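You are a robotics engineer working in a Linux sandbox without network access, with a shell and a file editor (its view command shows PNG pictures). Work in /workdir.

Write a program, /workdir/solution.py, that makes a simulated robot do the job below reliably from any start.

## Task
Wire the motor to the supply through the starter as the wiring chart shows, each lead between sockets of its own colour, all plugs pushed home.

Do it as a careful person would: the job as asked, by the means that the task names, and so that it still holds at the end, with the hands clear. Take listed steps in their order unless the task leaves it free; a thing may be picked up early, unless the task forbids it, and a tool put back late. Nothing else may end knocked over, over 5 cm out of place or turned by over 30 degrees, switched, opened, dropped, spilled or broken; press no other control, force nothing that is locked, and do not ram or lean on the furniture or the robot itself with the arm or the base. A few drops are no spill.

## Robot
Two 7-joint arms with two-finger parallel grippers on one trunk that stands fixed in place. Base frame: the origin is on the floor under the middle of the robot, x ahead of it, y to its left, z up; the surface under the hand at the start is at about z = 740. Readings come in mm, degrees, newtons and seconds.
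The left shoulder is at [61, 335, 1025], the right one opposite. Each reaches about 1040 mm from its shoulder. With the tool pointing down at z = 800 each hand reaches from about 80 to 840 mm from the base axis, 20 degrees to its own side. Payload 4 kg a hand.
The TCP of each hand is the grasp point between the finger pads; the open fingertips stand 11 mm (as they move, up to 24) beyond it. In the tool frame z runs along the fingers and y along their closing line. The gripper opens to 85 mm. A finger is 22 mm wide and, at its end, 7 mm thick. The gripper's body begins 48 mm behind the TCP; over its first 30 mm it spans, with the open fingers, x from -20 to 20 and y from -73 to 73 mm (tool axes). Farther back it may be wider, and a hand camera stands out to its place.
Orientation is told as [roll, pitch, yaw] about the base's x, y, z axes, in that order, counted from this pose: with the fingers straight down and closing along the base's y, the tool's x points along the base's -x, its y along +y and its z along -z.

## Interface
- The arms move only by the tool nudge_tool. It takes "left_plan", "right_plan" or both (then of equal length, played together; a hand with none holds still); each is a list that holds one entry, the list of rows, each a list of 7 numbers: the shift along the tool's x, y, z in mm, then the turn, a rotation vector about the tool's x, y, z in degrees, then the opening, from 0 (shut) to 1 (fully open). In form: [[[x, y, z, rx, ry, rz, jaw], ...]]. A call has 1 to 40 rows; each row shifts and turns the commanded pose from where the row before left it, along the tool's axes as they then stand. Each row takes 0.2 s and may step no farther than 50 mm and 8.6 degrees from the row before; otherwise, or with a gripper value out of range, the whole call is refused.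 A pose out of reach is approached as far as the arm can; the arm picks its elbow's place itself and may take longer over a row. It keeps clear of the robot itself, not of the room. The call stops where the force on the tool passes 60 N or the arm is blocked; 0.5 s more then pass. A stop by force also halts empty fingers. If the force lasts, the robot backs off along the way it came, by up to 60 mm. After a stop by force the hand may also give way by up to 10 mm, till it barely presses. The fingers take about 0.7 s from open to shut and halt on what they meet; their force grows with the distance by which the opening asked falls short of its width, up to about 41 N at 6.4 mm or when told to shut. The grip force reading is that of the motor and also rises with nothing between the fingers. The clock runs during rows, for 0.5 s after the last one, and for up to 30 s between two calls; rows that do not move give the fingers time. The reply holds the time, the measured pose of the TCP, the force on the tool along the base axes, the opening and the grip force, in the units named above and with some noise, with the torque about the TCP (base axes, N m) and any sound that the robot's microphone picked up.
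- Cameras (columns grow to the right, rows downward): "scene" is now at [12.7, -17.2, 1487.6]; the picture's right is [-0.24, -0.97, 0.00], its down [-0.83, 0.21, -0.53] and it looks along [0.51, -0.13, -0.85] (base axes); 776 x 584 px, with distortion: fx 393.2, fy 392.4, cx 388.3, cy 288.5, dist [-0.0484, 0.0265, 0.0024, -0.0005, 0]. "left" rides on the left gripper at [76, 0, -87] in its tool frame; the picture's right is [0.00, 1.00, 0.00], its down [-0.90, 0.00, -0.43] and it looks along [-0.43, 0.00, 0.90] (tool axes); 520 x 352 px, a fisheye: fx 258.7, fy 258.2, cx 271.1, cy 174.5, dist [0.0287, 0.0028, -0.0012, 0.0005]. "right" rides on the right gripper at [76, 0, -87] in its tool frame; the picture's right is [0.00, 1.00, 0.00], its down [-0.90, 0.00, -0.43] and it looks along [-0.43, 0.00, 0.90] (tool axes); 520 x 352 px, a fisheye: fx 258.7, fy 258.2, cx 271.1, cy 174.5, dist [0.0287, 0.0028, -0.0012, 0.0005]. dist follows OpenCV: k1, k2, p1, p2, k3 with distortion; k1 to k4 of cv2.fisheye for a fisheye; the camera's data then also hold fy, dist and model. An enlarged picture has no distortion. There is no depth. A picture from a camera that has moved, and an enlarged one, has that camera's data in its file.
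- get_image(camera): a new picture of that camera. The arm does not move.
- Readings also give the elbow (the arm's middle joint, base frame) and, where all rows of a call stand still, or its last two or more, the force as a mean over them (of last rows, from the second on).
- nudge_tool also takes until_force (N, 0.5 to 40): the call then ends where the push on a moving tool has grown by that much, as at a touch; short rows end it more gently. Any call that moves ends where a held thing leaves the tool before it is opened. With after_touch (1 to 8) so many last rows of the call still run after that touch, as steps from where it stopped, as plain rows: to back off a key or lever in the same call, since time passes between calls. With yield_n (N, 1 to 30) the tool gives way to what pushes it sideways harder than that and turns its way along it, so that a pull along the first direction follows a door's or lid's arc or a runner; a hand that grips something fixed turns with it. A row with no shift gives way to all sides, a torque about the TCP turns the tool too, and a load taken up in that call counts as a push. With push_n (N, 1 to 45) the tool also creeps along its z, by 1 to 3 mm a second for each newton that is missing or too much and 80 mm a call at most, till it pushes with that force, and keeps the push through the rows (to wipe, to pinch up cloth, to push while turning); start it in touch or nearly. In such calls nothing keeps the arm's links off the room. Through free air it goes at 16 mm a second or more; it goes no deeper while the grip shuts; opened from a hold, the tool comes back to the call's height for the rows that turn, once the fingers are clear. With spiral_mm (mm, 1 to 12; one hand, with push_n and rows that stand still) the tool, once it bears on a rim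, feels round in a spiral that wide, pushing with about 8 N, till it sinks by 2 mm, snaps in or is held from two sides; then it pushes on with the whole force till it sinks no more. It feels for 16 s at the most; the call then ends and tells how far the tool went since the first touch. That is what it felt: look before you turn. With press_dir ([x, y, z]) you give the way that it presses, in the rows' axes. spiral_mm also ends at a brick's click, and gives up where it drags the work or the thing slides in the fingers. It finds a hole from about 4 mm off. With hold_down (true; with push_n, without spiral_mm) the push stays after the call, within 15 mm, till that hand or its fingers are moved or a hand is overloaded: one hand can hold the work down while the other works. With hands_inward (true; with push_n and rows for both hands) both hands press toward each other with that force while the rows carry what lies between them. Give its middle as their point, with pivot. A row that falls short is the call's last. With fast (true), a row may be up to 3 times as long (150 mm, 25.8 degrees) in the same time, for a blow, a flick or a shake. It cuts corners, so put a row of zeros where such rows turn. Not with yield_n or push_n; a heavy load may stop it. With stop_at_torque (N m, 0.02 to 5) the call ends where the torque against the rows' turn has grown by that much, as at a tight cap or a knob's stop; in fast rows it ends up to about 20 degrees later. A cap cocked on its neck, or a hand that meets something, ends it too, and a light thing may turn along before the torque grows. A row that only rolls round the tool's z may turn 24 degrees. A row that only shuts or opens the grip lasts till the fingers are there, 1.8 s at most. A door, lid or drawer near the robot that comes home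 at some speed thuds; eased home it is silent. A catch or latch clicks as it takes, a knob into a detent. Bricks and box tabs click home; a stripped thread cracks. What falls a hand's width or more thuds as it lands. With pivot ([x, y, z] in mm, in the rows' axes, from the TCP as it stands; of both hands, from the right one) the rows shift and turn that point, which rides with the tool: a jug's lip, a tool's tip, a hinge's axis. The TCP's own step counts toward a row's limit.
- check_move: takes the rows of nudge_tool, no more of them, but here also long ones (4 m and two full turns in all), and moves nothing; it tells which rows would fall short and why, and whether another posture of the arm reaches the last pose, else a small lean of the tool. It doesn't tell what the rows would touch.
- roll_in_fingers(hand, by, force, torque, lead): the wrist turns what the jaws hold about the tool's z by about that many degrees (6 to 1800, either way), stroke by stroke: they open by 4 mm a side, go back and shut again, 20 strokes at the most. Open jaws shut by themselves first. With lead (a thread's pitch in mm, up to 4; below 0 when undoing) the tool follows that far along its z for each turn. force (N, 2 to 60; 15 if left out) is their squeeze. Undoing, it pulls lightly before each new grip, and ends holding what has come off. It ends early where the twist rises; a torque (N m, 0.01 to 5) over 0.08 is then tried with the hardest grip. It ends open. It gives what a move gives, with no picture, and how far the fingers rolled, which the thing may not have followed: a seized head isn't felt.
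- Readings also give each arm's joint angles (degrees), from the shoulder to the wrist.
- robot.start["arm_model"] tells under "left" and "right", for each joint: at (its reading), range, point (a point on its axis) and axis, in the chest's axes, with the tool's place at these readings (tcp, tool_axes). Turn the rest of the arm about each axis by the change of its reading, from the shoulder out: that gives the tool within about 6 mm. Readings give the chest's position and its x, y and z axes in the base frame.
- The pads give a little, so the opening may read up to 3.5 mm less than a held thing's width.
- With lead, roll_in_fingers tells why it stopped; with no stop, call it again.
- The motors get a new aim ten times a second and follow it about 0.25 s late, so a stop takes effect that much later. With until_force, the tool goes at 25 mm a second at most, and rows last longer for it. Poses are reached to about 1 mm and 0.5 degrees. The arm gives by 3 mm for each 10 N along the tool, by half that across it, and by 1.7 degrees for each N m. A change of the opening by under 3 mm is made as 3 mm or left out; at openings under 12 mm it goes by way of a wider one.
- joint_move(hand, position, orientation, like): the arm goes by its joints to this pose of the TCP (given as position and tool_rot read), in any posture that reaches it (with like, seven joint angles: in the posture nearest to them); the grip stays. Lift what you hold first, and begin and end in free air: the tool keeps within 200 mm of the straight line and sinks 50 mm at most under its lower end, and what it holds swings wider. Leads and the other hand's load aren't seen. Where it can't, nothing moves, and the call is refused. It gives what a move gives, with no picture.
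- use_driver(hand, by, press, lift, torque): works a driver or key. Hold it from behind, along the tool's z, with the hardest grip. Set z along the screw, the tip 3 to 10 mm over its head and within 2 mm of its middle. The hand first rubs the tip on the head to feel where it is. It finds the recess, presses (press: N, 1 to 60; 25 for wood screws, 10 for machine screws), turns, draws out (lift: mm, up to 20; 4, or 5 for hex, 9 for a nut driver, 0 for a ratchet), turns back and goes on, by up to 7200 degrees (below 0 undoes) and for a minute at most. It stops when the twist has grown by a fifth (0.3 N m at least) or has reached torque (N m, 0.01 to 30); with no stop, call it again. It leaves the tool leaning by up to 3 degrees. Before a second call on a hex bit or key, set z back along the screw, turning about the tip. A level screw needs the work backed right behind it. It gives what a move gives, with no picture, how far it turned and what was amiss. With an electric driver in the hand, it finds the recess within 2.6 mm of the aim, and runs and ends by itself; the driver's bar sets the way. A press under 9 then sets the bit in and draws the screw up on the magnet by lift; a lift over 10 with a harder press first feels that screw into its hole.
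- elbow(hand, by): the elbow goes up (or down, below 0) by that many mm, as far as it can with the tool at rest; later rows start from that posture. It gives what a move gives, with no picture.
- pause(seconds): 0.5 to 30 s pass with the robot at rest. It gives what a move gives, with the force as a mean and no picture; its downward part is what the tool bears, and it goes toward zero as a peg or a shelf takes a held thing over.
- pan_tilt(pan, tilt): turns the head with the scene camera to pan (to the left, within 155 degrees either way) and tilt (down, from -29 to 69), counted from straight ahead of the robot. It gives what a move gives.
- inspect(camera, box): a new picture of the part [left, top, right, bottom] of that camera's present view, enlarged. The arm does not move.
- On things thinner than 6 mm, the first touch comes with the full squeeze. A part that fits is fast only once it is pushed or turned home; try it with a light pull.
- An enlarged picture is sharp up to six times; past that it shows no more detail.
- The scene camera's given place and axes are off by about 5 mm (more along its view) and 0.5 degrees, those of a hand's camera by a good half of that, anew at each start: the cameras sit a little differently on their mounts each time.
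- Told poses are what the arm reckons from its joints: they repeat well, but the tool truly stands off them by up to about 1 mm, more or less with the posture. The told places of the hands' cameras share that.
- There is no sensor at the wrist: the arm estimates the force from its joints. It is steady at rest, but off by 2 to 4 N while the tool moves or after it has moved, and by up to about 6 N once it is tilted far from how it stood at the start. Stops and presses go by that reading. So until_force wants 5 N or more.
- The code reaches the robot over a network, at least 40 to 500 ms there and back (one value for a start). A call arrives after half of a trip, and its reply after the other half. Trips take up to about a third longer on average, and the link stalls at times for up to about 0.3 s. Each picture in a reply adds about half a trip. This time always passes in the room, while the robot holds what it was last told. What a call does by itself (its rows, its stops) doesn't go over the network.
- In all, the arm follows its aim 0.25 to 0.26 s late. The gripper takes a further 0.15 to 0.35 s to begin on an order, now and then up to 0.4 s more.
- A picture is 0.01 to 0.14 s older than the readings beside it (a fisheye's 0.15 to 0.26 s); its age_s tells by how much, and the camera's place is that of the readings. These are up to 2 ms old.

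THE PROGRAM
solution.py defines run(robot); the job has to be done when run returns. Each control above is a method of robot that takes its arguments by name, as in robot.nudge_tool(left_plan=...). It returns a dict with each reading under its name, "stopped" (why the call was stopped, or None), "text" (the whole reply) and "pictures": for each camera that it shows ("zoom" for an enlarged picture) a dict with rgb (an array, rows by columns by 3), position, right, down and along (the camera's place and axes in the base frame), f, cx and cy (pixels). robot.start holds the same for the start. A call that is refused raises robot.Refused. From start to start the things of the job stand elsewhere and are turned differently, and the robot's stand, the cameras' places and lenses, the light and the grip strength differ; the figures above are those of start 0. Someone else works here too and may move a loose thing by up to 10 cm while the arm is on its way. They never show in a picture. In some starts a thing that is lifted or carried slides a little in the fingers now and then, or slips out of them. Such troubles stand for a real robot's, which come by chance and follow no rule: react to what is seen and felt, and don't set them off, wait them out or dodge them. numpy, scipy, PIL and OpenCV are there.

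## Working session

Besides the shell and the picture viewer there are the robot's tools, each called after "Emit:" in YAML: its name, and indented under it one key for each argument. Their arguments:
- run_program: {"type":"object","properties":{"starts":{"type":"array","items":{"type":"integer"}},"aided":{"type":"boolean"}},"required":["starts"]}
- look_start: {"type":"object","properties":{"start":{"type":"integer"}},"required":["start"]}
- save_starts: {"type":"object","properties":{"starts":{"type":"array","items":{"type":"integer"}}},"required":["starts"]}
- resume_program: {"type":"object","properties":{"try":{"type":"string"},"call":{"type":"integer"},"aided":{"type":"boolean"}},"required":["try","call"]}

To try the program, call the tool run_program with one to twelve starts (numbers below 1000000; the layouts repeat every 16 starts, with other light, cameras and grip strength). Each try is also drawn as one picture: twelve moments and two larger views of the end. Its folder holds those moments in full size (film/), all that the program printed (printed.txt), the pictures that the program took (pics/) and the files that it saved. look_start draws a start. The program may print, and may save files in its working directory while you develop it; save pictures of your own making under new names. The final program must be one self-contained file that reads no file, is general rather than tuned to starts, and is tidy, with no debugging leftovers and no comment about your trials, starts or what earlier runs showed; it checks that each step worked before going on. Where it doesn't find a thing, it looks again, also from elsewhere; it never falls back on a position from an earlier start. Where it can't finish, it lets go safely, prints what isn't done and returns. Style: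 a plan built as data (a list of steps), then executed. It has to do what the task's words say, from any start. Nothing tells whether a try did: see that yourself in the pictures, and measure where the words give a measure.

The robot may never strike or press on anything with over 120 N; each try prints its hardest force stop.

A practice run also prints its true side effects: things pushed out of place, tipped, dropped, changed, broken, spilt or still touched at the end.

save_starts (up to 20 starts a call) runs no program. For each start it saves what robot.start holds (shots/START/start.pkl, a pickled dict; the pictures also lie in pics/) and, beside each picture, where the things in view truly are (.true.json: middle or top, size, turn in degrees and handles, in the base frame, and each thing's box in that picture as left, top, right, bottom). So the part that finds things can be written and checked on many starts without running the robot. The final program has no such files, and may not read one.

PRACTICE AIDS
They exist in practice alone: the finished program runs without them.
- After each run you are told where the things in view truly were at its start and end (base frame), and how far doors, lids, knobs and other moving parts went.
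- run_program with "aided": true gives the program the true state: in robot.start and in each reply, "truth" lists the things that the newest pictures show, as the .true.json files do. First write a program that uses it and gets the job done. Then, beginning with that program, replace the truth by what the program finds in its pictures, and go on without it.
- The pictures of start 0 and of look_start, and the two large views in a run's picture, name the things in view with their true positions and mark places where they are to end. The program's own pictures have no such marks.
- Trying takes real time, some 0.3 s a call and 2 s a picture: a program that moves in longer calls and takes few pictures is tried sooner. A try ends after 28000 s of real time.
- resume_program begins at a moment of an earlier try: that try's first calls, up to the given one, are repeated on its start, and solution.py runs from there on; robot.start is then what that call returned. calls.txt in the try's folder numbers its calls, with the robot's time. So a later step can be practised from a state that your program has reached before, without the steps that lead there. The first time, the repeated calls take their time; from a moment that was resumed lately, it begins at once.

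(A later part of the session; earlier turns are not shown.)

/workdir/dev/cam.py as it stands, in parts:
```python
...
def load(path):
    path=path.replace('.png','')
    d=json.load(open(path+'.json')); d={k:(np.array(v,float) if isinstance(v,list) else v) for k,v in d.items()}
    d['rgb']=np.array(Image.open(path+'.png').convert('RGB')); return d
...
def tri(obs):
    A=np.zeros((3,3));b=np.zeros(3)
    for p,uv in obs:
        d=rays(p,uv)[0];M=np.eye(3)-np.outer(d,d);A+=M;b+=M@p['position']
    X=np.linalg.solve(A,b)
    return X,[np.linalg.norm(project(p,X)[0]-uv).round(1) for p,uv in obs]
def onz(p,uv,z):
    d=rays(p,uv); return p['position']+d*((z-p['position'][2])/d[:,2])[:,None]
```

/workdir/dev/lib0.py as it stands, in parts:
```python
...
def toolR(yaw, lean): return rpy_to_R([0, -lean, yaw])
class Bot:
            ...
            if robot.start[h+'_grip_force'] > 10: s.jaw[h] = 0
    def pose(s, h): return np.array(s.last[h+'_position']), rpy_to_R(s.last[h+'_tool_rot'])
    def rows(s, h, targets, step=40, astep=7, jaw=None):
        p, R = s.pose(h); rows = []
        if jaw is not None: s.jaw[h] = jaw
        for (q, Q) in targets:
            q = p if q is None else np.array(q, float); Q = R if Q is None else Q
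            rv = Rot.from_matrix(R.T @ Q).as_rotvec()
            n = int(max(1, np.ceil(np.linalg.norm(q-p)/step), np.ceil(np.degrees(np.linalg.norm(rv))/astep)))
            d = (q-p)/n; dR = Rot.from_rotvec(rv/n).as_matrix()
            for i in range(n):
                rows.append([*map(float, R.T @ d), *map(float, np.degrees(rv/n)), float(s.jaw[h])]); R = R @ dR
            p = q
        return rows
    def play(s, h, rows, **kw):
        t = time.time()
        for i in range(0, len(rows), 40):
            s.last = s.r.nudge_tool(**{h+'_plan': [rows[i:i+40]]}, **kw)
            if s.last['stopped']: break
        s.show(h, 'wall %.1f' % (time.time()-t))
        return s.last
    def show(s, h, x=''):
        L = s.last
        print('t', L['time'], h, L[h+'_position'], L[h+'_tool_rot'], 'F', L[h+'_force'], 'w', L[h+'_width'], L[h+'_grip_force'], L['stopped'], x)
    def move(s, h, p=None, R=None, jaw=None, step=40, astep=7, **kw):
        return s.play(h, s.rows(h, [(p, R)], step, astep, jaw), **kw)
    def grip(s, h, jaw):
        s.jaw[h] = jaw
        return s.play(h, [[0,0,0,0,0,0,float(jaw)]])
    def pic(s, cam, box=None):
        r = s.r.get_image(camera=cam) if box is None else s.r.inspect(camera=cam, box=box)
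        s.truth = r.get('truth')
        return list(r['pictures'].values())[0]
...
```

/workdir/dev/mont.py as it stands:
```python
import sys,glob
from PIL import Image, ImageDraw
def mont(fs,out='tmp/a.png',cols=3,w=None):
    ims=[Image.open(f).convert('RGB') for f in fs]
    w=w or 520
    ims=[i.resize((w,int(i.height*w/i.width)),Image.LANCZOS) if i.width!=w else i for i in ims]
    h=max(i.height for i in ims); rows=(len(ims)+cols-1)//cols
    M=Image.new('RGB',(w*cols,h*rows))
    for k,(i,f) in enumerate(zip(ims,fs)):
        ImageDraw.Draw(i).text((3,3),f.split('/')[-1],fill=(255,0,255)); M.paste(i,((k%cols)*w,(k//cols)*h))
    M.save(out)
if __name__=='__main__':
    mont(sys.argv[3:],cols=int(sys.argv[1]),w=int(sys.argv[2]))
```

View /workdir/tmp/a.png

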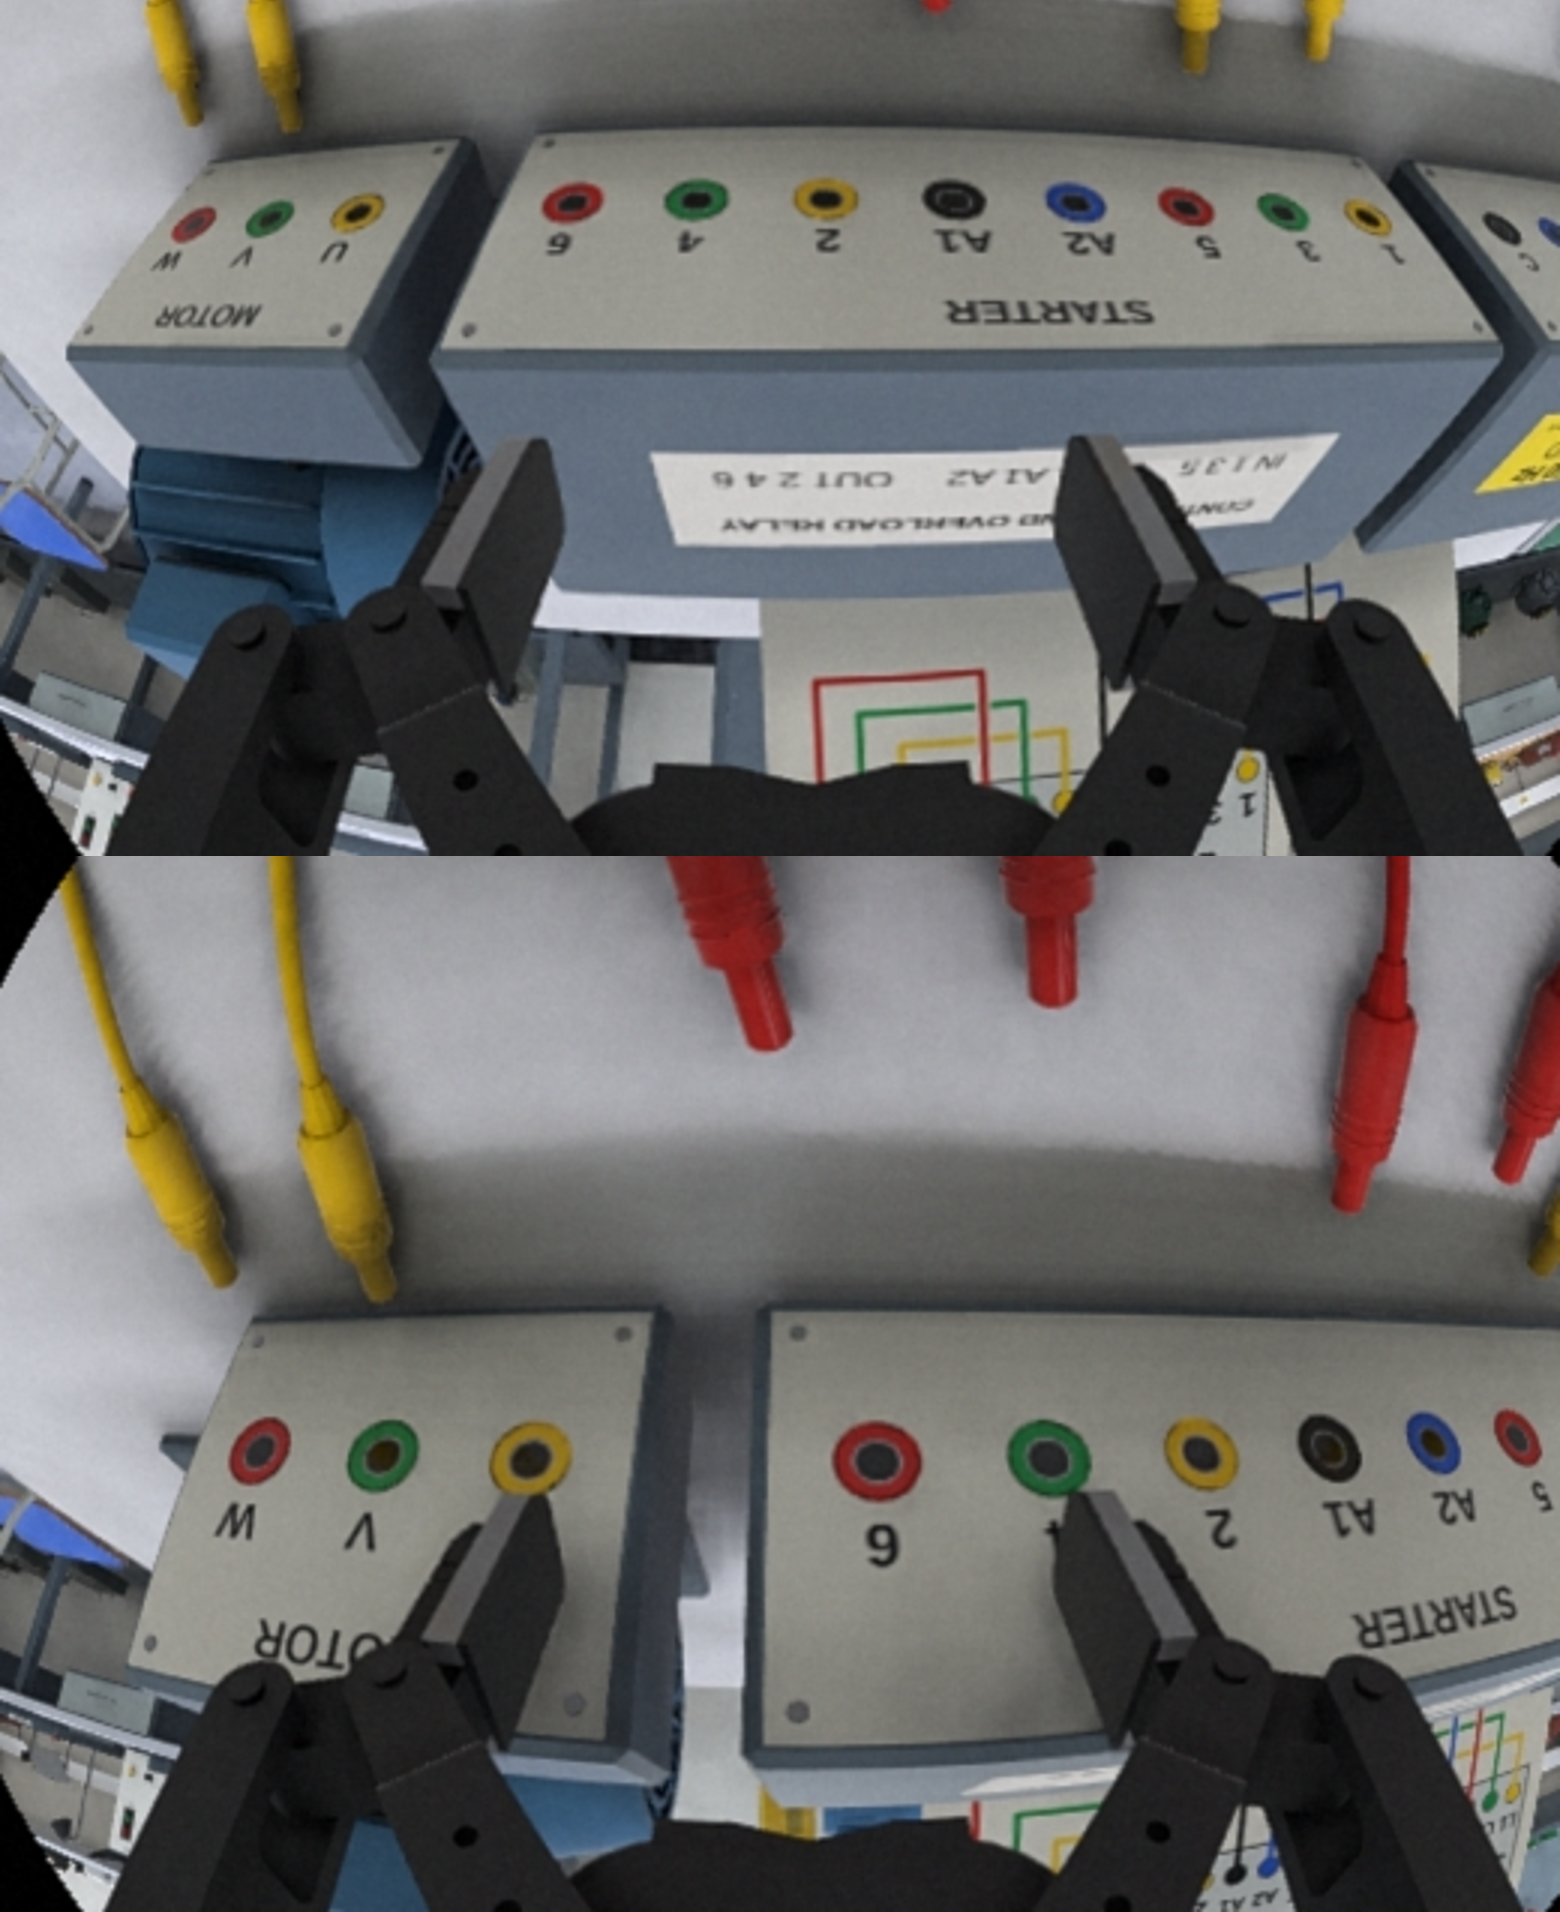

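```bash
cd /workdir; cat > tmp/t1.py <<'EOF'
import sys; sys.path.insert(0,'dev')
from cam import *
a,b,c,l=[load('runs/003_start0/pics/'+n) for n in ['002_right','004_right','008_right','011_left']]
A=lambda x,y:(a,((x+.5)/3-.5,(y+200+.5)/3-.5))
B=lambda x,y:(b,((x+.5)/3-.5,(y+200-1056+.5)/3-.5))
for n,p,q in [('st low',(548,143),(798,1333)),('st up',(469,330),(798,1712)),('mo low',(438,150),(623,1334)),('mo up',(335,330),(573,1705)),('mo low r',(210,171),(257,1341)),('mo up r',(88,330),(150,1643)),('6',(572,202),(877,1461)),('U',(357,213),(531,1459)),('W',(194,224),(260,1451)),('top corner',(434,358),(745,1752))]:
    print(n,tri([A(*p),B(*q)]))
for n,p in [('st bottom',B(765,1307)),('st bottom',B(1500,1325)),('mo bottom',B(665,1308))]:
    print(n,onz(*p,740))
EOF
python3 tmp/t1.py
```

```text
st low (array([ 566.1, -335.8,  750.5]), [np.float64(0.1), np.float64(0.1)])
st up (array([ 567.2, -335. ,  831.6]), [np.float64(0.2), np.float64(0.3)])
mo low (array([ 566.1, -375.1,  750.6]), [np.float64(0.2), np.float64(0.2)])
mo up (array([ 566.9, -374.7,  832.1]), [np.float64(0.2), np.float64(0.4)])
mo low r (array([ 565.4, -477.5,  751.2]), [np.float64(0.2), np.float64(0.3)])
mo up r (array([ 566.7, -478. ,  832.9]), [np.float64(0.5), np.float64(0.8)])
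6 (array([ 566.3, -319.7,  782.3]), [np.float64(0.0), np.float64(0.1)])
U (array([ 566.1, -390.6,  783. ]), [np.float64(0.5), np.float64(0.8)])
W (array([ 565.7, -461.5,  783.6]), [np.float64(0.4), np.float64(0.6)])
top corner (array([ 570.5, -344. ,  838.2]), [np.float64(0.2), np.float64(0.3)])
st bottom [[ 569.5 -343.5  740. ]]
st bottom [[ 569.4 -121.6  740. ]]
mo bottom [[ 569.6 -367.1  740. ]]
```

```bash
cd /workdir; cat > tmp/t1.py <<'EOF'
import sys; sys.path.insert(0,'dev')
from cam import *
a,b,c,l=[load('runs/003_start0/pics/'+n) for n in ['002_right','004_right','008_right','011_left']]
print(onz(l,[(335,201),(276,201),(217,201),(163,201),(117,200),(36,197)],780))
print(onz(l,[(104,155),(357,153)],740))
z=load('runs/003_start0/pics/016_zoom'); print(z['rgb'].shape)
s=z['rgb'].shape[1]/520
P=np.array([(277,415),(265,414),(290,414),(277,365),(256,360),(298,360),(255,245),(301,245),(278,240),(278,200),(269,203),(288,203),(271,150),(286,150)])*s
print(onz(z,P,747))
EOF
python3 tmp/t1.py
cat > dev/e1.py <<'EOF'
def run(robot):
    b = Bot(robot)
    h='left'
    lean=15; yaw=14
    R=toolR(yaw,lean); u=np.array([np.cos(np.radians(yaw)),np.sin(np.radians(yaw)),0])
    g=np.array([477,94,747])-u*13
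    b.move(h, g-R[:,2]*20+[0,0,50], R, jaw=0.4)
    b.pic(h)
    b.move(h, g-R[:,2]*20+[0,0,10], R)
    b.move(h, g-R[:,2]*20+[0,0,-10], R, step=2, until_force=6)
    print(b.last['text'])
    p,_=b.pose(h)
    b.move(h, p+[0,0,2], R)
    b.pic(h)
    b.grip(h,0)
    b.pic(h)
    b.move(h, p+[0,0,60], R)
    b.pic(h)
    b.pic(h,[171,130,371,265])
    b.pic('scene',[200,200,400,400])
    b.move('right', [480,-120,790], toolR(90,40))
    b.pic('right')
EOF
cat dev/lib0.py dev/e1.py > solution.py
```

```text
[[573.  151.7 780. ]
 [572.3 114.  780. ]
 [572.8  76.6 780. ]
 [574.2  38.9 780. ]
 [575.    1.3 780. ]
 [577.4 -92.8 780. ]]
[[572.8 -26.  740. ]
 [573.1 174.4 740. ]]
(520, 520, 3)
[[502.4  98.9 747. ]
 [502.9  95.3 747. ]
 [501.1 102.6 747. ]
 [486.8  94.8 747. ]
 [486.8  88.6 747. ]
 [483.8 100.3 747. ]
 [455.3  80.7 747. ]
 [452.4  92.5 747. ]
 [452.6  86.2 747. ]
 [442.9  83.7 747. ]
 [444.2  81.7 747. ]
 [443.   86.4 747. ]
 [432.   79.1 747. ]
 [431.1  82.7 747. ]]
```

```bash
cd /workdir; sed -i "s/b.move('right', \[480,-120,790\], toolR(90,40))/b.move('right', [470,-60,850], toolR(90,35))/" dev/e1.py; cat dev/lib0.py dev/e1.py > solution.py
```

```text
(no output)
```

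Emit:
run_program:
  starts: [0]
  aided: true

```text
start 0: the program ran to its end; ended at 16 s after 14 calls; force stops 0; side effects: patch a is still touched; picture: runs/004_start0/film.png
truly, at the start (base frame, mm): yellow lead middle [395.0, -134.0, 743.0]; yellow plug middle [502.0, -87.0, 747.0], turned -77.0 degrees; yellow plug middle [512.0, -132.0, 747.0], turned -77.0 degrees; green lead middle [513.0, 175.0, 743.0]; green plug middle [596.0, 255.0, 747.0], turned -54.0 degrees; green plug middle [623.0, 218.0, 747.0], turned -54.0 degrees; red lead middle [352.0, -344.0, 743.0]; red plug middle [459.0, -297.0, 747.0], turned -77.0 degrees; red plug middle [469.0, -342.0, 747.0], turned -77.0 degrees; blue lead middle [371.0, 44.0, 743.0]; blue plug middle [477.0, 94.0, 747.0], turned -76.0 degrees; blue plug middle [487.0, 50.0, 747.0], turned -76.0 degrees; black lead middle [280.0, -471.0, 743.0]; black plug middle [397.0, -470.0, 747.0], turned -100.0 degrees; black plug middle [388.0, -515.0, 747.0], turned -100.0 degrees; yellow lead middle [411.0, -430.0, 743.0]
truly, at the end (base frame, mm): yellow lead middle [395.0, -134.0, 743.0]; yellow plug middle [502.0, -87.0, 747.0], turned -77.0 degrees; yellow plug middle [512.0, -132.0, 747.0], turned -77.0 degrees; green lead middle [513.0, 175.0, 743.0]; green plug middle [596.0, 255.0, 747.0], turned -54.0 degrees; green plug middle [623.0, 218.0, 747.0], turned -54.0 degrees; red lead middle [352.0, -344.0, 743.0]; red plug middle [459.0, -297.0, 747.0], turned -77.0 degrees; red plug middle [469.0, -342.0, 747.0], turned -77.0 degrees; blue lead middle [373.0, 46.0, 761.0]; blue plug middle [476.0, 93.0, 805.0], turned -76.0 degrees; blue plug middle [488.0, 47.0, 747.0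], turned -74.0 degrees; black lead middle [280.0, -471.0, 743.0]; black plug middle [397.0, -470.0, 747.0], turned -100.0 degrees; black plug middle [388.0, -515.0, 747.0], turned -100.0 degrees; yellow lead middle [411.0, -430.0, 743.0]
t 2.2 left [459.4, 90.1, 816.3] [0.2, -15.1, 13.9] F [2.7, 0.7, -0.8] w 33.6 0.0 None wall 1.3
t 3.8 left [458.9, 89.4, 775.9] [-0.2, -14.7, 14.0] F [2.4, 1.0, 1.7] w 33.6 0.1 None wall 0.7
t 6.2 left [459.4, 88.9, 765.3] [0.0, -15.4, 13.9] F [2.0, 2.2, 2.0] w 33.6 0.0 stopped in row 9 (left hand): the force on the tool changed by as much as was asked; the commanded pose now lies on the row's line, as far along as the tool got wall 1.4
time: 6.2
left_position: [459.4, 88.9, 765.3]
left_tool_rot: [0.0, -15.4, 13.9]
left_force: [2.0, 2.2, 2.0]
left_torque: [-0.28, 0.21, -0.03]
left_width: 33.6
left_grip_force: 0.0
left_joint angles: [35.6, 40.6, -4.9, 113.0, 43.3, 22.8, 87.4]
left_elbow: [286.0, 175.0, 1344.2]
right_position: [482.6, -249.4, 1055.3]
right_tool_rot: [0.0, 0.0, -0.1]
right_force: [0.3, -0.5, 0.0]
right_torque: [0.03, 0.0, 0.02]
right_width: 85.2
right_grip_force: 0.0
right_joint angles: [-28.3, 28.3, -62.5, 83.2, 25.0, 83.4, 145.8]
right_elbow: [227.0, -429.9, 1398.0]
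left joints allow a turn about the tool's z of: [110.0, -360.0]
chest position: [0.0, 0.1, 1024.9]
chest axes: [[1.0, 0.0, 0.0], [0.0, 1.0, 0.0], [0.0, 0.0, 1.0]]
head pan, tilt: [-14.1, 58.3]
stopped in row 9 (left hand): the force on the tool changed by as much as was asked; the commanded pose now lies on the row's line, as far along as the tool got
t 7.2 left [459.6, 88.9, 767.2] [0.2, -15.0, 14.3] F [2.7, 2.2, 0.1] w 33.6 0.1 None wall 0.8
t 9.2 left [459.6, 89.4, 767.0] [-0.1, -14.8, 14.3] F [3.3, 1.4, 0.6] w 13.6 40.8 None wall 1.4
t 10.7 left [458.9, 89.0, 825.3] [-0.2, -15.0, 13.9] F [1.6, 0.1, 0.0] w 13.6 40.7 None wall 2.2
t 15.7 right [471.5, -78.5, 869.6] [2.8, -32.2, 80.0] F [-1.9, -1.0, -1.1] w 85.2 0.0 None wall 3.8
```

```bash
cd /workdir; ls runs/004_start0/pics/*.png; python3 dev/mont.py 3 520 $(ls runs/004_start0/pics/*.png | tail -n +4) runs/004_start0/film/11*
```

```text
runs/004_start0/pics/000_left.png
runs/004_start0/pics/000_right.png
runs/004_start0/pics/000_scene.png
runs/004_start0/pics/002_left.png
runs/004_start0/pics/007_left.png
runs/004_start0/pics/009_left.png
runs/004_start0/pics/011_left.png
runs/004_start0/pics/012_zoom.png
runs/004_start0/pics/014_zoom.png
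runs/004_start0/pics/016_right.png
```

View /workdir/tmp/a.png

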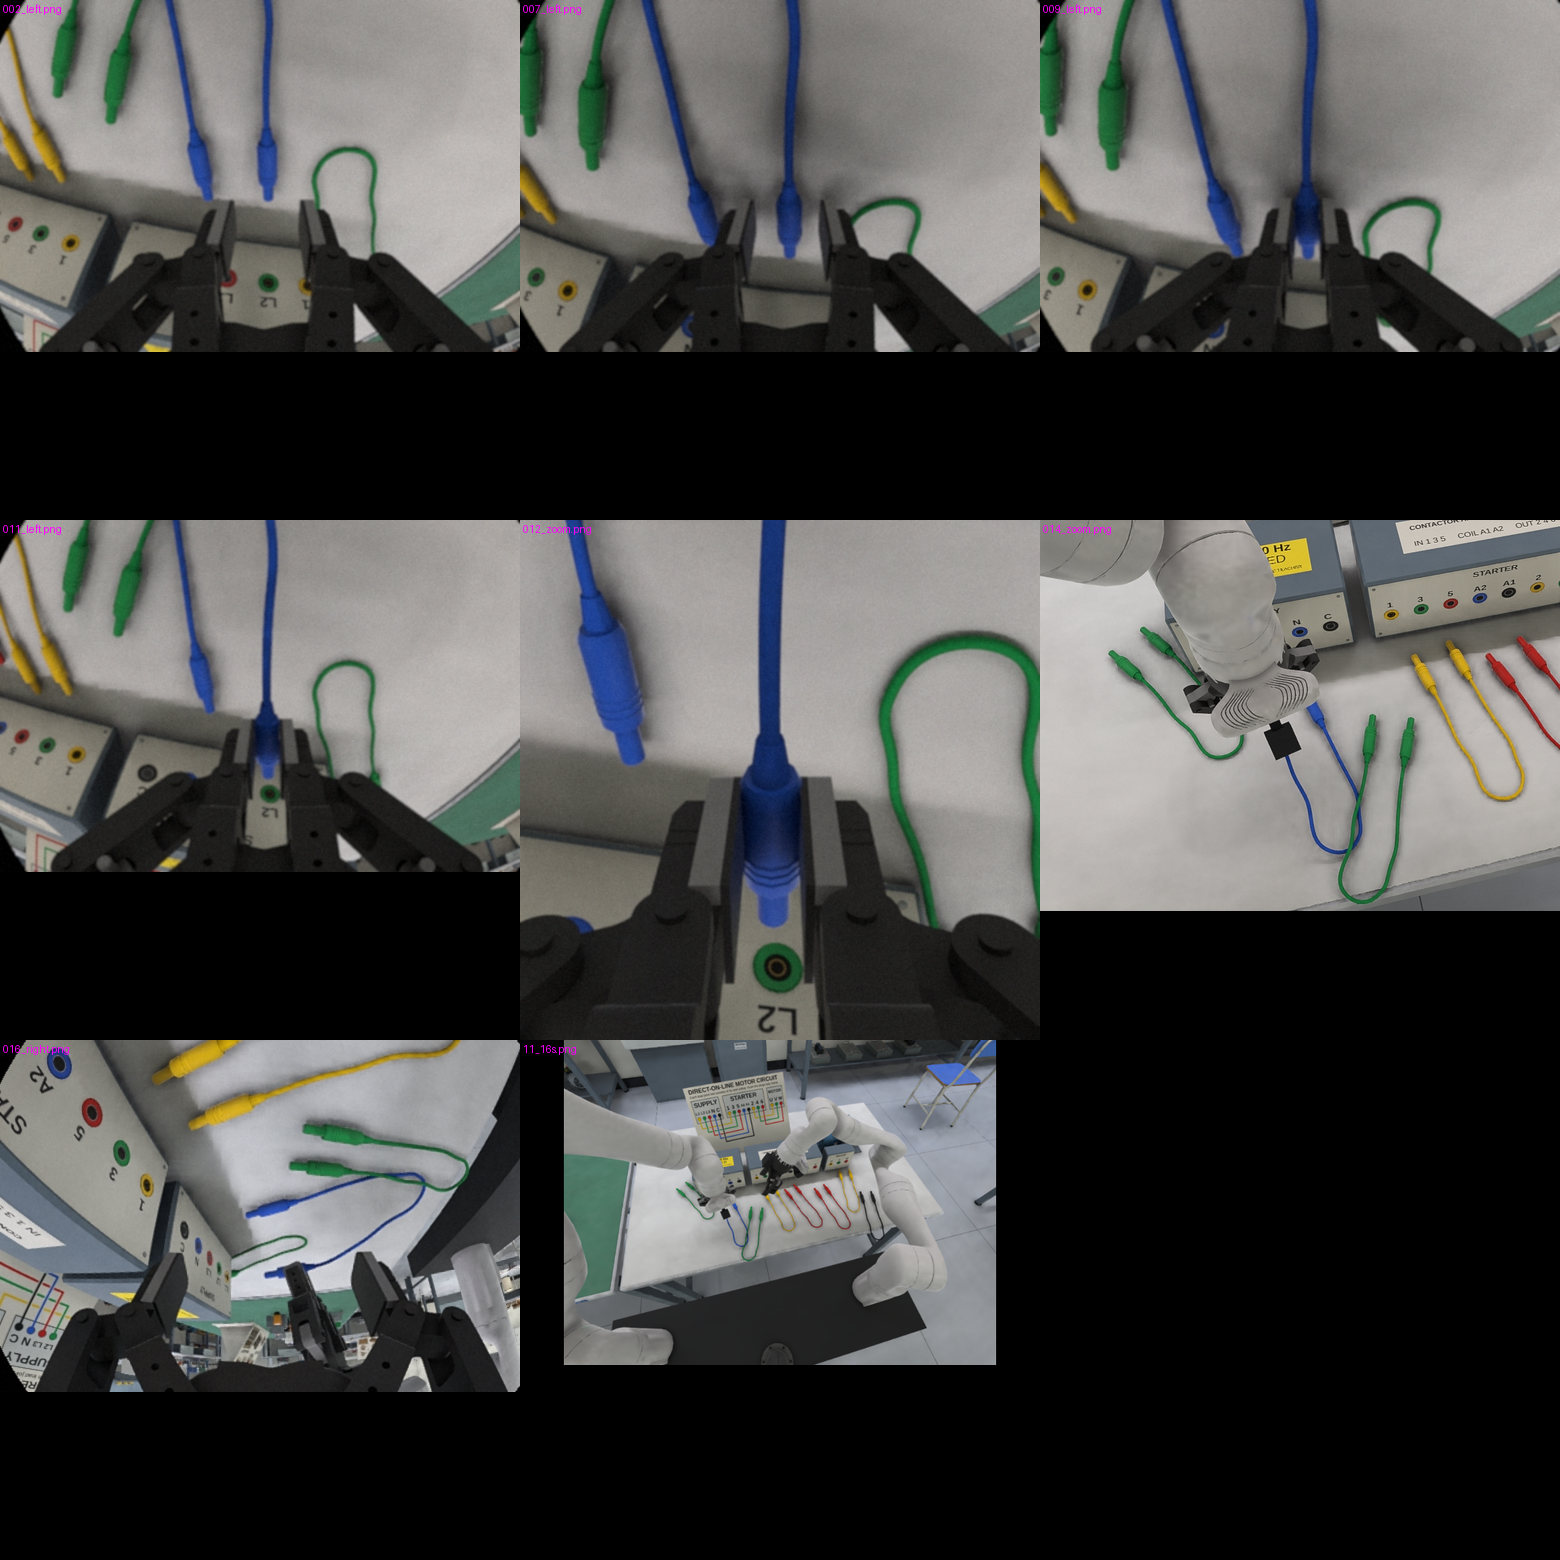

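```bash
cd /workdir; cat > dev/e1.py <<'EOF'
def run(robot):
    b = Bot(robot)
    h='left'
    lean=15; yaw=14
    R=toolR(yaw,lean); u=np.array([np.cos(np.radians(yaw)),np.sin(np.radians(yaw)),0])
    g=np.array([477,94,747])-u*14
    p=g-R[:,2]*20; p[2]=767
    b.move(h, p+[0,0,50], R, jaw=0.3)
    b.move(h, p+[0,0,3], R)
    b.move(h, p, R)
    b.grip(h,0)
    p,R1=b.pose(h)
    tip=R1.T@(np.array([477,94,747])+u*25.5-p); print('tip',tip)
    b.move(h, p+[0,0,40], R)
    R=toolR(0,lean)
    S=np.array([570,38,780.])
    b.move(h, S-R@tip-[15,0,0], R)
    b.move(h, S-R@tip-[6,0,0], R)
    b.pic(h,[211,180,331,300])
    for d in (-2,1,3,5,7,9,11,13,15,17,19,21,23):
        b.move(h, S-R@tip+[d,0,0], R)
        if b.last[h+'_force'][0]<-30: break
    b.pic(h,[211,180,331,300])
    b.pic('scene',[200,200,400,400])
EOF
cat dev/lib0.py dev/e1.py > solution.py
```

```text
(no output)
```

Emit:
run_program:
  starts: [0]

```text
start 0: the program ran to its end; ended at 23 s after 23 calls; force stops 0; side effects: patch a is still touched; picture: runs/005_start0/film.png
truly, at the start (base frame, mm): yellow lead middle [395.0, -134.0, 743.0]; yellow plug middle [502.0, -87.0, 747.0], turned -77.0 degrees; yellow plug middle [512.0, -132.0, 747.0], turned -77.0 degrees; green lead middle [513.0, 175.0, 743.0]; green plug middle [596.0, 255.0, 747.0], turned -54.0 degrees; green plug middle [623.0, 218.0, 747.0], turned -54.0 degrees; red lead middle [352.0, -344.0, 743.0]; red plug middle [459.0, -297.0, 747.0], turned -77.0 degrees; red plug middle [469.0, -342.0, 747.0], turned -77.0 degrees; blue lead middle [371.0, 44.0, 743.0]; blue plug middle [477.0, 94.0, 747.0], turned -76.0 degrees; blue plug middle [487.0, 50.0, 747.0], turned -76.0 degrees;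 black lead middle [280.0, -471.0, 743.0]; black plug middle [397.0, -470.0, 747.0], turned -100.0 degrees; black plug middle [388.0, -515.0, 747.0], turned -100.0 degrees; yellow lead middle [411.0, -430.0, 743.0]
truly, at the end (base frame, mm): yellow lead middle [395.0, -134.0, 743.0]; yellow plug middle [502.0, -87.0, 747.0], turned -77.0 degrees; yellow plug middle [512.0, -132.0, 747.0], turned -77.0 degrees; green lead middle [513.0, 175.0, 743.0]; green plug middle [596.0, 255.0, 747.0], turned -54.0 degrees; green plug middle [623.0, 218.0, 747.0], turned -54.0 degrees; red lead middle [352.0, -344.0, 743.0]; red plug middle [459.0, -297.0, 747.0], turned -77.0 degrees; red plug middle [469.0, -342.0, 747.0], turned -77.0 degrees; blue lead middle [422.0, 34.0, 752.0]; blue plug middle [540.0, 38.0, 780.0], turned -90.0 degrees; blue plug middle [526.0, 36.0, 747.0], turned -73.0 degrees; black lead middle [280.0, -471.0, 743.0]; black plug middle [397.0, -470.0, 747.0], turned -100.0 degrees; black plug middle [388.0, -515.0, 747.0], turned -100.0 degrees; yellow lead middle [411.0, -430.0, 743.0]
t 2.3 left [458.4, 89.2, 817.3] [0.2, -15.1, 14.0] F [2.6, 0.4, -1.3] w 25.6 0.0 None wall 1.3
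t 3.4 left [458.3, 89.8, 769.5] [-0.3, -14.8, 14.1] F [3.9, 0.6, -0.8] w 25.6 0.0 None wall 0.7
t 4.4 left [458.9, 89.8, 767.7] [0.2, -15.1, 14.0] F [3.1, 0.3, -0.6] w 25.6 0.0 None wall 0.6
t 5.9 left [458.6, 89.4, 767.6] [0.2, -15.1, 13.9] F [3.1, 0.1, -0.4] w 13.6 40.2 None wall 1.4
tip [-37.6  -0.   31.5]
t 6.9 left [458.1, 89.5, 807.5] [0.2, -15.1, 13.9] F [2.1, 1.5, -1.1] w 13.6 40.7 None wall 2.3
t 8.2 left [511.9, 38.2, 801.2] [-0.5, -15.1, 0.0] F [3.1, 0.4, -0.3] w 13.6 40.5 None wall 3.0
t 9.1 left [518.2, 38.3, 799.3] [0.0, -15.0, 0.0] F [1.6, 0.0, -1.3] w 13.6 40.8 None wall 2.1
t 10.4 left [521.0, 37.5, 801.2] [0.1, -14.8, 0.0] F [-2.7, -0.2, 0.4] w 13.6 40.9 None wall 1.6
t 11.4 left [521.3, 37.3, 800.0] [0.2, -14.2, -0.2] F [-11.0, 2.0, 3.3] w 13.6 40.8 None wall 1.3
t 12.4 left [521.8, 37.4, 798.5] [0.2, -13.9, 0.0] F [-19.9, 3.2, 2.9] w 13.6 40.7 None wall 1.5
t 13.3 left [523.7, 37.8, 797.6] [0.3, -14.1, -0.3] F [-29.4, 2.9, 0.3] w 13.2 40.8 None wall 1.4
t 14.4 left [538.3, 37.9, 802.0] [-0.1, -15.9, 0.1] F [-22.7, 1.7, -1.3] w 13.2 41.1 None wall 1.8
t 15.3 left [538.4, 38.1, 802.2] [-0.4, -15.5, -0.1] F [-15.7, 0.0, -2.1] w 13.2 40.6 None wall 1.0
t 16.3 left [538.6, 37.8, 802.4] [0.2, -15.1, 0.1] F [-14.3, 1.9, 0.5] w 13.2 40.8 None wall 1.2
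t 17.3 left [538.7, 37.8, 801.9] [0.1, -15.2, 0.2] F [-14.3, 2.6, 2.7] w 13.2 40.3 None wall 1.5
t 18.2 left [538.8, 38.0, 801.6] [0.1, -15.0, -0.1] F [-17.4, 2.8, 6.4] w 13.2 40.6 None wall 1.5
t 19.2 left [540.1, 37.7, 799.2] [0.2, -14.4, -0.2] F [-22.2, 1.8, 5.9] w 13.2 40.7 None wall 1.3
t 20.2 left [541.9, 37.9, 796.4] [-0.2, -14.5, 0.1] F [-24.1, 1.3, 1.1] w 13.2 40.7 None wall 1.8
t 21.2 left [546.3, 38.0, 800.6] [0.0, -14.7, 0.0] F [-24.2, 1.2, -1.0] w 13.2 40.2 None wall 1.6
t 22.1 left [546.9, 38.0, 801.0] [-0.3, -15.2, 0.0] F [-26.8, 2.6, -3.0] w 13.2 41.1 None wall 1.1
```

```bash
cd /workdir; cat runs/005_start0/printed.txt; python3 dev/mont.py 3 520 $(ls runs/005_start0/pics/*.png | tail -n +4)
```

```text
t 2.3 left [458.4, 89.2, 817.3] [0.2, -15.1, 14.0] F [2.6, 0.4, -1.3] w 25.6 0.0 None wall 1.3
t 3.4 left [458.3, 89.8, 769.5] [-0.3, -14.8, 14.1] F [3.9, 0.6, -0.8] w 25.6 0.0 None wall 0.7
t 4.4 left [458.9, 89.8, 767.7] [0.2, -15.1, 14.0] F [3.1, 0.3, -0.6] w 25.6 0.0 None wall 0.6
t 5.9 left [458.6, 89.4, 767.6] [0.2, -15.1, 13.9] F [3.1, 0.1, -0.4] w 13.6 40.2 None wall 1.4
tip [-37.6  -0.   31.5]
t 6.9 left [458.1, 89.5, 807.5] [0.2, -15.1, 13.9] F [2.1, 1.5, -1.1] w 13.6 40.7 None wall 2.3
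t 8.2 left [511.9, 38.2, 801.2] [-0.5, -15.1, 0.0] F [3.1, 0.4, -0.3] w 13.6 40.5 None wall 3.0
t 9.1 left [518.2, 38.3, 799.3] [0.0, -15.0, 0.0] F [1.6, 0.0, -1.3] w 13.6 40.8 None wall 2.1
t 10.4 left [521.0, 37.5, 801.2] [0.1, -14.8, 0.0] F [-2.7, -0.2, 0.4] w 13.6 40.9 None wall 1.6
t 11.4 left [521.3, 37.3, 800.0] [0.2, -14.2, -0.2] F [-11.0, 2.0, 3.3] w 13.6 40.8 None wall 1.3
t 12.4 left [521.8, 37.4, 798.5] [0.2, -13.9, 0.0] F [-19.9, 3.2, 2.9] w 13.6 40.7 None wall 1.5
t 13.3 left [523.7, 37.8, 797.6] [0.3, -14.1, -0.3] F [-29.4, 2.9, 0.3] w 13.2 40.8 None wall 1.4
t 14.4 left [538.3, 37.9, 802.0] [-0.1, -15.9, 0.1] F [-22.7, 1.7, -1.3] w 13.2 41.1 None wall 1.8
t 15.3 left [538.4, 38.1, 802.2] [-0.4, -15.5, -0.1] F [-15.7, 0.0, -2.1] w 13.2 40.6 None wall 1.0
t 16.3 left [538.6, 37.8, 802.4] [0.2, -15.1, 0.1] F [-14.3, 1.9, 0.5] w 13.2 40.8 None wall 1.2
t 17.3 left [538.7, 37.8, 801.9] [0.1, -15.2, 0.2] F [-14.3, 2.6, 2.7] w 13.2 40.3 None wall 1.5
t 18.2 left [538.8, 38.0, 801.6] [0.1, -15.0, -0.1] F [-17.4, 2.8, 6.4] w 13.2 40.6 None wall 1.5
t 19.2 left [540.1, 37.7, 799.2] [0.2, -14.4, -0.2] F [-22.2, 1.8, 5.9] w 13.2 40.7 None wall 1.3
t 20.2 left [541.9, 37.9, 796.4] [-0.2, -14.5, 0.1] F [-24.1, 1.3, 1.1] w 13.2 40.7 None wall 1.8
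t 21.2 left [546.3, 38.0, 800.6] [0.0, -14.7, 0.0] F [-24.2, 1.2, -1.0] w 13.2 40.2 None wall 1.6
t 22.1 left [546.9, 38.0, 801.0] [-0.3, -15.2, 0.0] F [-26.8, 2.6, -3.0] w 13.2 41.1 None wall 1.1
```

View /workdir/tmp/a.png

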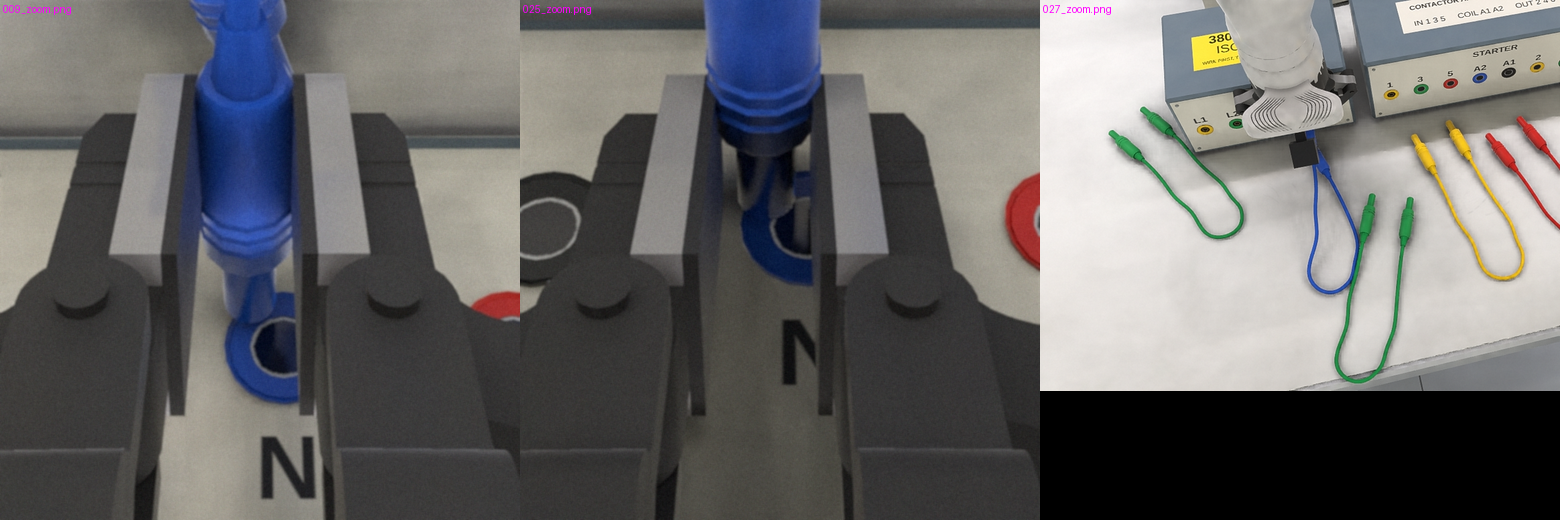

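```bash
cd /workdir; python3 - <<'EOF'
s=open('dev/lib0.py').read()
s=s.replace("""    def pose(s, h)""","""        s.cmd = {h: s.pose(h) for h in s.jaw}
    def pose(s, h)""")
s=s.replace("p, R = s.pose(h); rows = []","p, R = s.cmd[h]; rows = []")
s=s.replace("""            p = q
        return rows""","""            p = q
        s.cmd[h] = (p, R)
        return rows""")
s=s.replace("""            if s.last['stopped']: break
""","""            if s.last['stopped']:
                s.cmd[h] = s.pose(h); break
""")
s=s.replace("""L['stopped'], x)""","""(L['stopped'] or '')[:60], 'err', s.pose(h)[0]-s.cmd[h][0], x, [l for l in L['text'].split('\\n') if 'sound' in l or 'click' in l or 'thud' in l or 'short' in l or 'hear' in l])""")
open('dev/lib0.py','w').write(s)
EOF
cat > dev/e1.py <<'EOF'
def pick(b,h,c,yaw,lean=15):
    R=toolR(yaw,lean); u=np.array([np.cos(np.radians(yaw)),np.sin(np.radians(yaw)),0])
    g=np.array(c)-u*14
    p=g-R[:,2]*20; p[2]=767
    b.move(h, p+[0,0,70], R, jaw=0.3)
    b.move(h, p, R, step=20)
    b.grip(h,0)
    p,R1=b.pose(h)
    tip=R1.T@(np.array(c)+u*25.5-p); print('tip',tip)
    b.move(h, p+[0,0,40], R)
    return tip
def ins(b,h,S,tip,lean=15):
    R=toolR(0,lean)
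    b.move(h, S-R@tip-[25,0,0], R)
    b.move(h, S-R@tip-[3,0,0], R)
    b.pic(h,[211,180,331,300])
    for d in (1,4,7,10,13,15,17,19,21,23):
        b.move(h, S-R@tip+[d,0,0], R)
        if b.last[h+'_force'][0]<-24: break
    b.pic(h,[211,180,331,300])
    b.move(h,b.pose(h)[0])
    b.grip(h,0.27)
    b.pic(h,[211,180,331,300])
    b.move(h,b.pose(h)[0]-R[:,2]*60)
    b.pic(h)
def run(robot):
    b = Bot(robot)
    h='left'
    tip=pick(b,h,[477,94,747],14)
    ins(b,h,np.array([565.5,43,780.]),tip)
    b.move(h,[450,250,950])
    b.pic('scene',[200,200,400,400])
    print([t for t in b.truth if 'blue' in t['name']])
EOF
cat dev/lib0.py dev/e1.py > solution.py
```

```text
(no output)
```

Emit:
run_program:
  starts: [0]
  aided: true

```text
start 0: the program ran to its end; ended at 24 s after 23 calls; force stops 0; side effects: none; picture: runs/006_start0/film.png
truly, at the start (base frame, mm): yellow lead middle [395.0, -134.0, 743.0]; yellow plug middle [502.0, -87.0, 747.0], turned -77.0 degrees; yellow plug middle [512.0, -132.0, 747.0], turned -77.0 degrees; green lead middle [513.0, 175.0, 743.0]; green plug middle [596.0, 255.0, 747.0], turned -54.0 degrees; green plug middle [623.0, 218.0, 747.0], turned -54.0 degrees; red lead middle [352.0, -344.0, 743.0]; red plug middle [459.0, -297.0, 747.0], turned -77.0 degrees; red plug middle [469.0, -342.0, 747.0], turned -77.0 degrees; blue lead middle [371.0, 44.0, 743.0]; blue plug middle [477.0, 94.0, 747.0], turned -76.0 degrees; blue plug middle [487.0, 50.0, 747.0], turned -76.0 degrees; black lead middle [280.0, -471.0, 743.0]; black plug middle [397.0, -470.0, 747.0], turned -100.0 degrees; black plug middle [388.0, -515.0, 747.0], turned -100.0 degrees; yellow lead middle [411.0, -430.0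, 743.0]
truly, at the end (base frame, mm): yellow lead middle [395.0, -134.0, 743.0]; yellow plug middle [502.0, -87.0, 747.0], turned -77.0 degrees; yellow plug middle [512.0, -132.0, 747.0], turned -77.0 degrees; green lead middle [513.0, 175.0, 743.0]; green plug middle [596.0, 255.0, 747.0], turned -54.0 degrees; green plug middle [623.0, 218.0, 747.0], turned -54.0 degrees; red lead middle [352.0, -344.0, 743.0]; red plug middle [459.0, -297.0, 747.0], turned -77.0 degrees; red plug middle [469.0, -342.0, 747.0], turned -77.0 degrees; blue lead middle [421.0, 42.0, 743.0]; blue plug middle [537.0, 68.0, 747.0], turned -87.0 degrees; blue plug middle [533.0, 35.0, 747.0], turned -78.0 degrees; black lead middle [280.0, -471.0, 743.0]; black plug middle [397.0, -470.0, 747.0], turned -100.0 degrees; black plug middle [388.0, -515.0, 747.0], turned -100.0 degrees; yellow lead middle [411.0, -430.0, 743.0]
 -1.6] w 25.6 0.0  err [-0.5  0.2  0.2] wall 1.3 []
t 3.8 left [458.7, 89.6, 767.1] [0.1, -14.8, 13.8] F [1.9, 0.8, 2.3] w 25.6 0.0  err [0.3 0.2 0.1] wall 0.9 []
t 5.4 left [458.3, 89.7, 766.9] [0.1, -14.8, 13.8] F [2.1, 0.3, 2.4] w 13.6 40.8  err [-0.1  0.3 -0.1] wall 1.4 []
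tip [-38.1  -0.2  30.7]
t 6.3 left [458.4, 90.7, 807.1] [0.1, -14.8, 13.8] F [2.1, 0.5, -0.2] w 13.6 40.2  err [0.1 1.  0.2] wall 2.3 []
t 7.7 left [496.3, 43.5, 800.1] [0.1, -15.2, 0.0] F [2.9, 1.6, -1.5] w 13.6 40.7  err [0.6 0.3 0.4] wall 3.0 []
t 8.6 left [518.4, 43.9, 799.9] [0.1, -15.1, 0.1] F [1.7, 2.2, -0.1] w 13.6 40.7  err [0.7 0.7 0.2] wall 1.9 []
t 10.0 left [520.3, 43.5, 799.1] [0.1, -15.0, 0.0] F [-1.4, 1.2, 0.3] w 13.6 40.6  err [-1.4  0.3 -0.6] wall 1.5 []
t 10.9 left [520.5, 43.5, 799.3] [0.2, -14.7, 0.0] F [-5.8, 1.6, 1.3] w 13.6 40.9  err [-4.2  0.3 -0.4] wall 0.9 []
t 11.9 left [520.6, 43.5, 798.7] [0.3, -14.3, -0.1] F [-10.5, 1.8, 1.3] w 13.6 40.6  err [-7.1  0.3 -1. ] wall 1.4 []
t 12.8 left [521.0, 43.5, 797.4] [0.4, -14.0, -0.1] F [-15.9, 3.2, 2.5] w 13.6 41.2  err [-9.7  0.3 -2.3] wall 1.4 []
t 13.8 left [521.4, 43.5, 796.5] [0.5, -13.7, -0.1] F [-20.1, 3.7, 2.5] w 13.6 40.3  err [-12.3   0.3  -3.2] wall 1.2 []
t 14.8 left [521.6, 43.5, 796.1] [0.5, -13.5, -0.2] F [-22.0, 2.9, 2.4] w 13.6 40.8  err [-14.1   0.3  -3.6] wall 1.2 []
t 15.7 left [521.7, 43.3, 795.7] [0.7, -13.3, -0.3] F [-23.5, 3.4, 1.6] w 13.6 40.7  err [-16.    0.1  -4. ] wall 1.1 []
t 16.7 left [522.8, 43.3, 794.4] [0.7, -13.1, -0.4] F [-25.9, 4.0, 1.3] w 13.2 41.2  err [-16.9   0.1  -5.3] wall 1.2 []
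t 18.1 left [521.8, 44.1, 793.6] [0.0, -14.9, 0.0] F [-1.2, 2.0, -0.4] w 13.2 40.8  err [-1.   0.8 -0.8] wall 1.5 []
t 19.2 left [523.0, 44.0, 794.1] [0.0, -14.9, 0.0] F [1.6, 1.0, 0.5] w 22.8 0.1  err [ 0.2  0.7 -0.3] wall 1.6 []
t 20.9 left [507.9, 44.7, 852.2] [0.0, -14.9, 0.0] F [1.7, 2.1, 1.0] w 22.8 0.0  err [0.4 0.7 0.1] wall 0.8 []
t 23.4 left [449.9, 250.5, 949.7] [0.0, -14.9, 0.0] F [3.8, -1.3, 1.3] w 22.8 0.1  err [-0.1  0.5 -0.3] wall 1.2 []
[{'name': 'blue lead', 'centre': [421.0, 42.0, 743.0], 'corners': [[354.0, 30.0, 742.0], [500.0, 29.0, 747.0], [503.0, 66.0, 747.0], [358.0, 62.0, 742.0]], 'top_z': 747.0}, {'name': 'blue plug', 'centre': [537.0, 68.0, 747.0], 'size': [14.0, 14.0, 51.0], 'yaw': -87.0, 'tilt': 90, 'foot_top_z': [740.0, 754.0]}, {'name': 'blue plug', 'centre': [533.0, 35.0, 747.0], 'size': [14.0, 14.0, 51.0], 'yaw': -78.0, 'tilt': 90, 'foot_top_z': [740.0, 754.0]}]
```

```bash
cd /workdir; python3 dev/mont.py 3 520 $(ls runs/006_start0/pics/*.png | tail -n +4)
```

```text
(no output)
```

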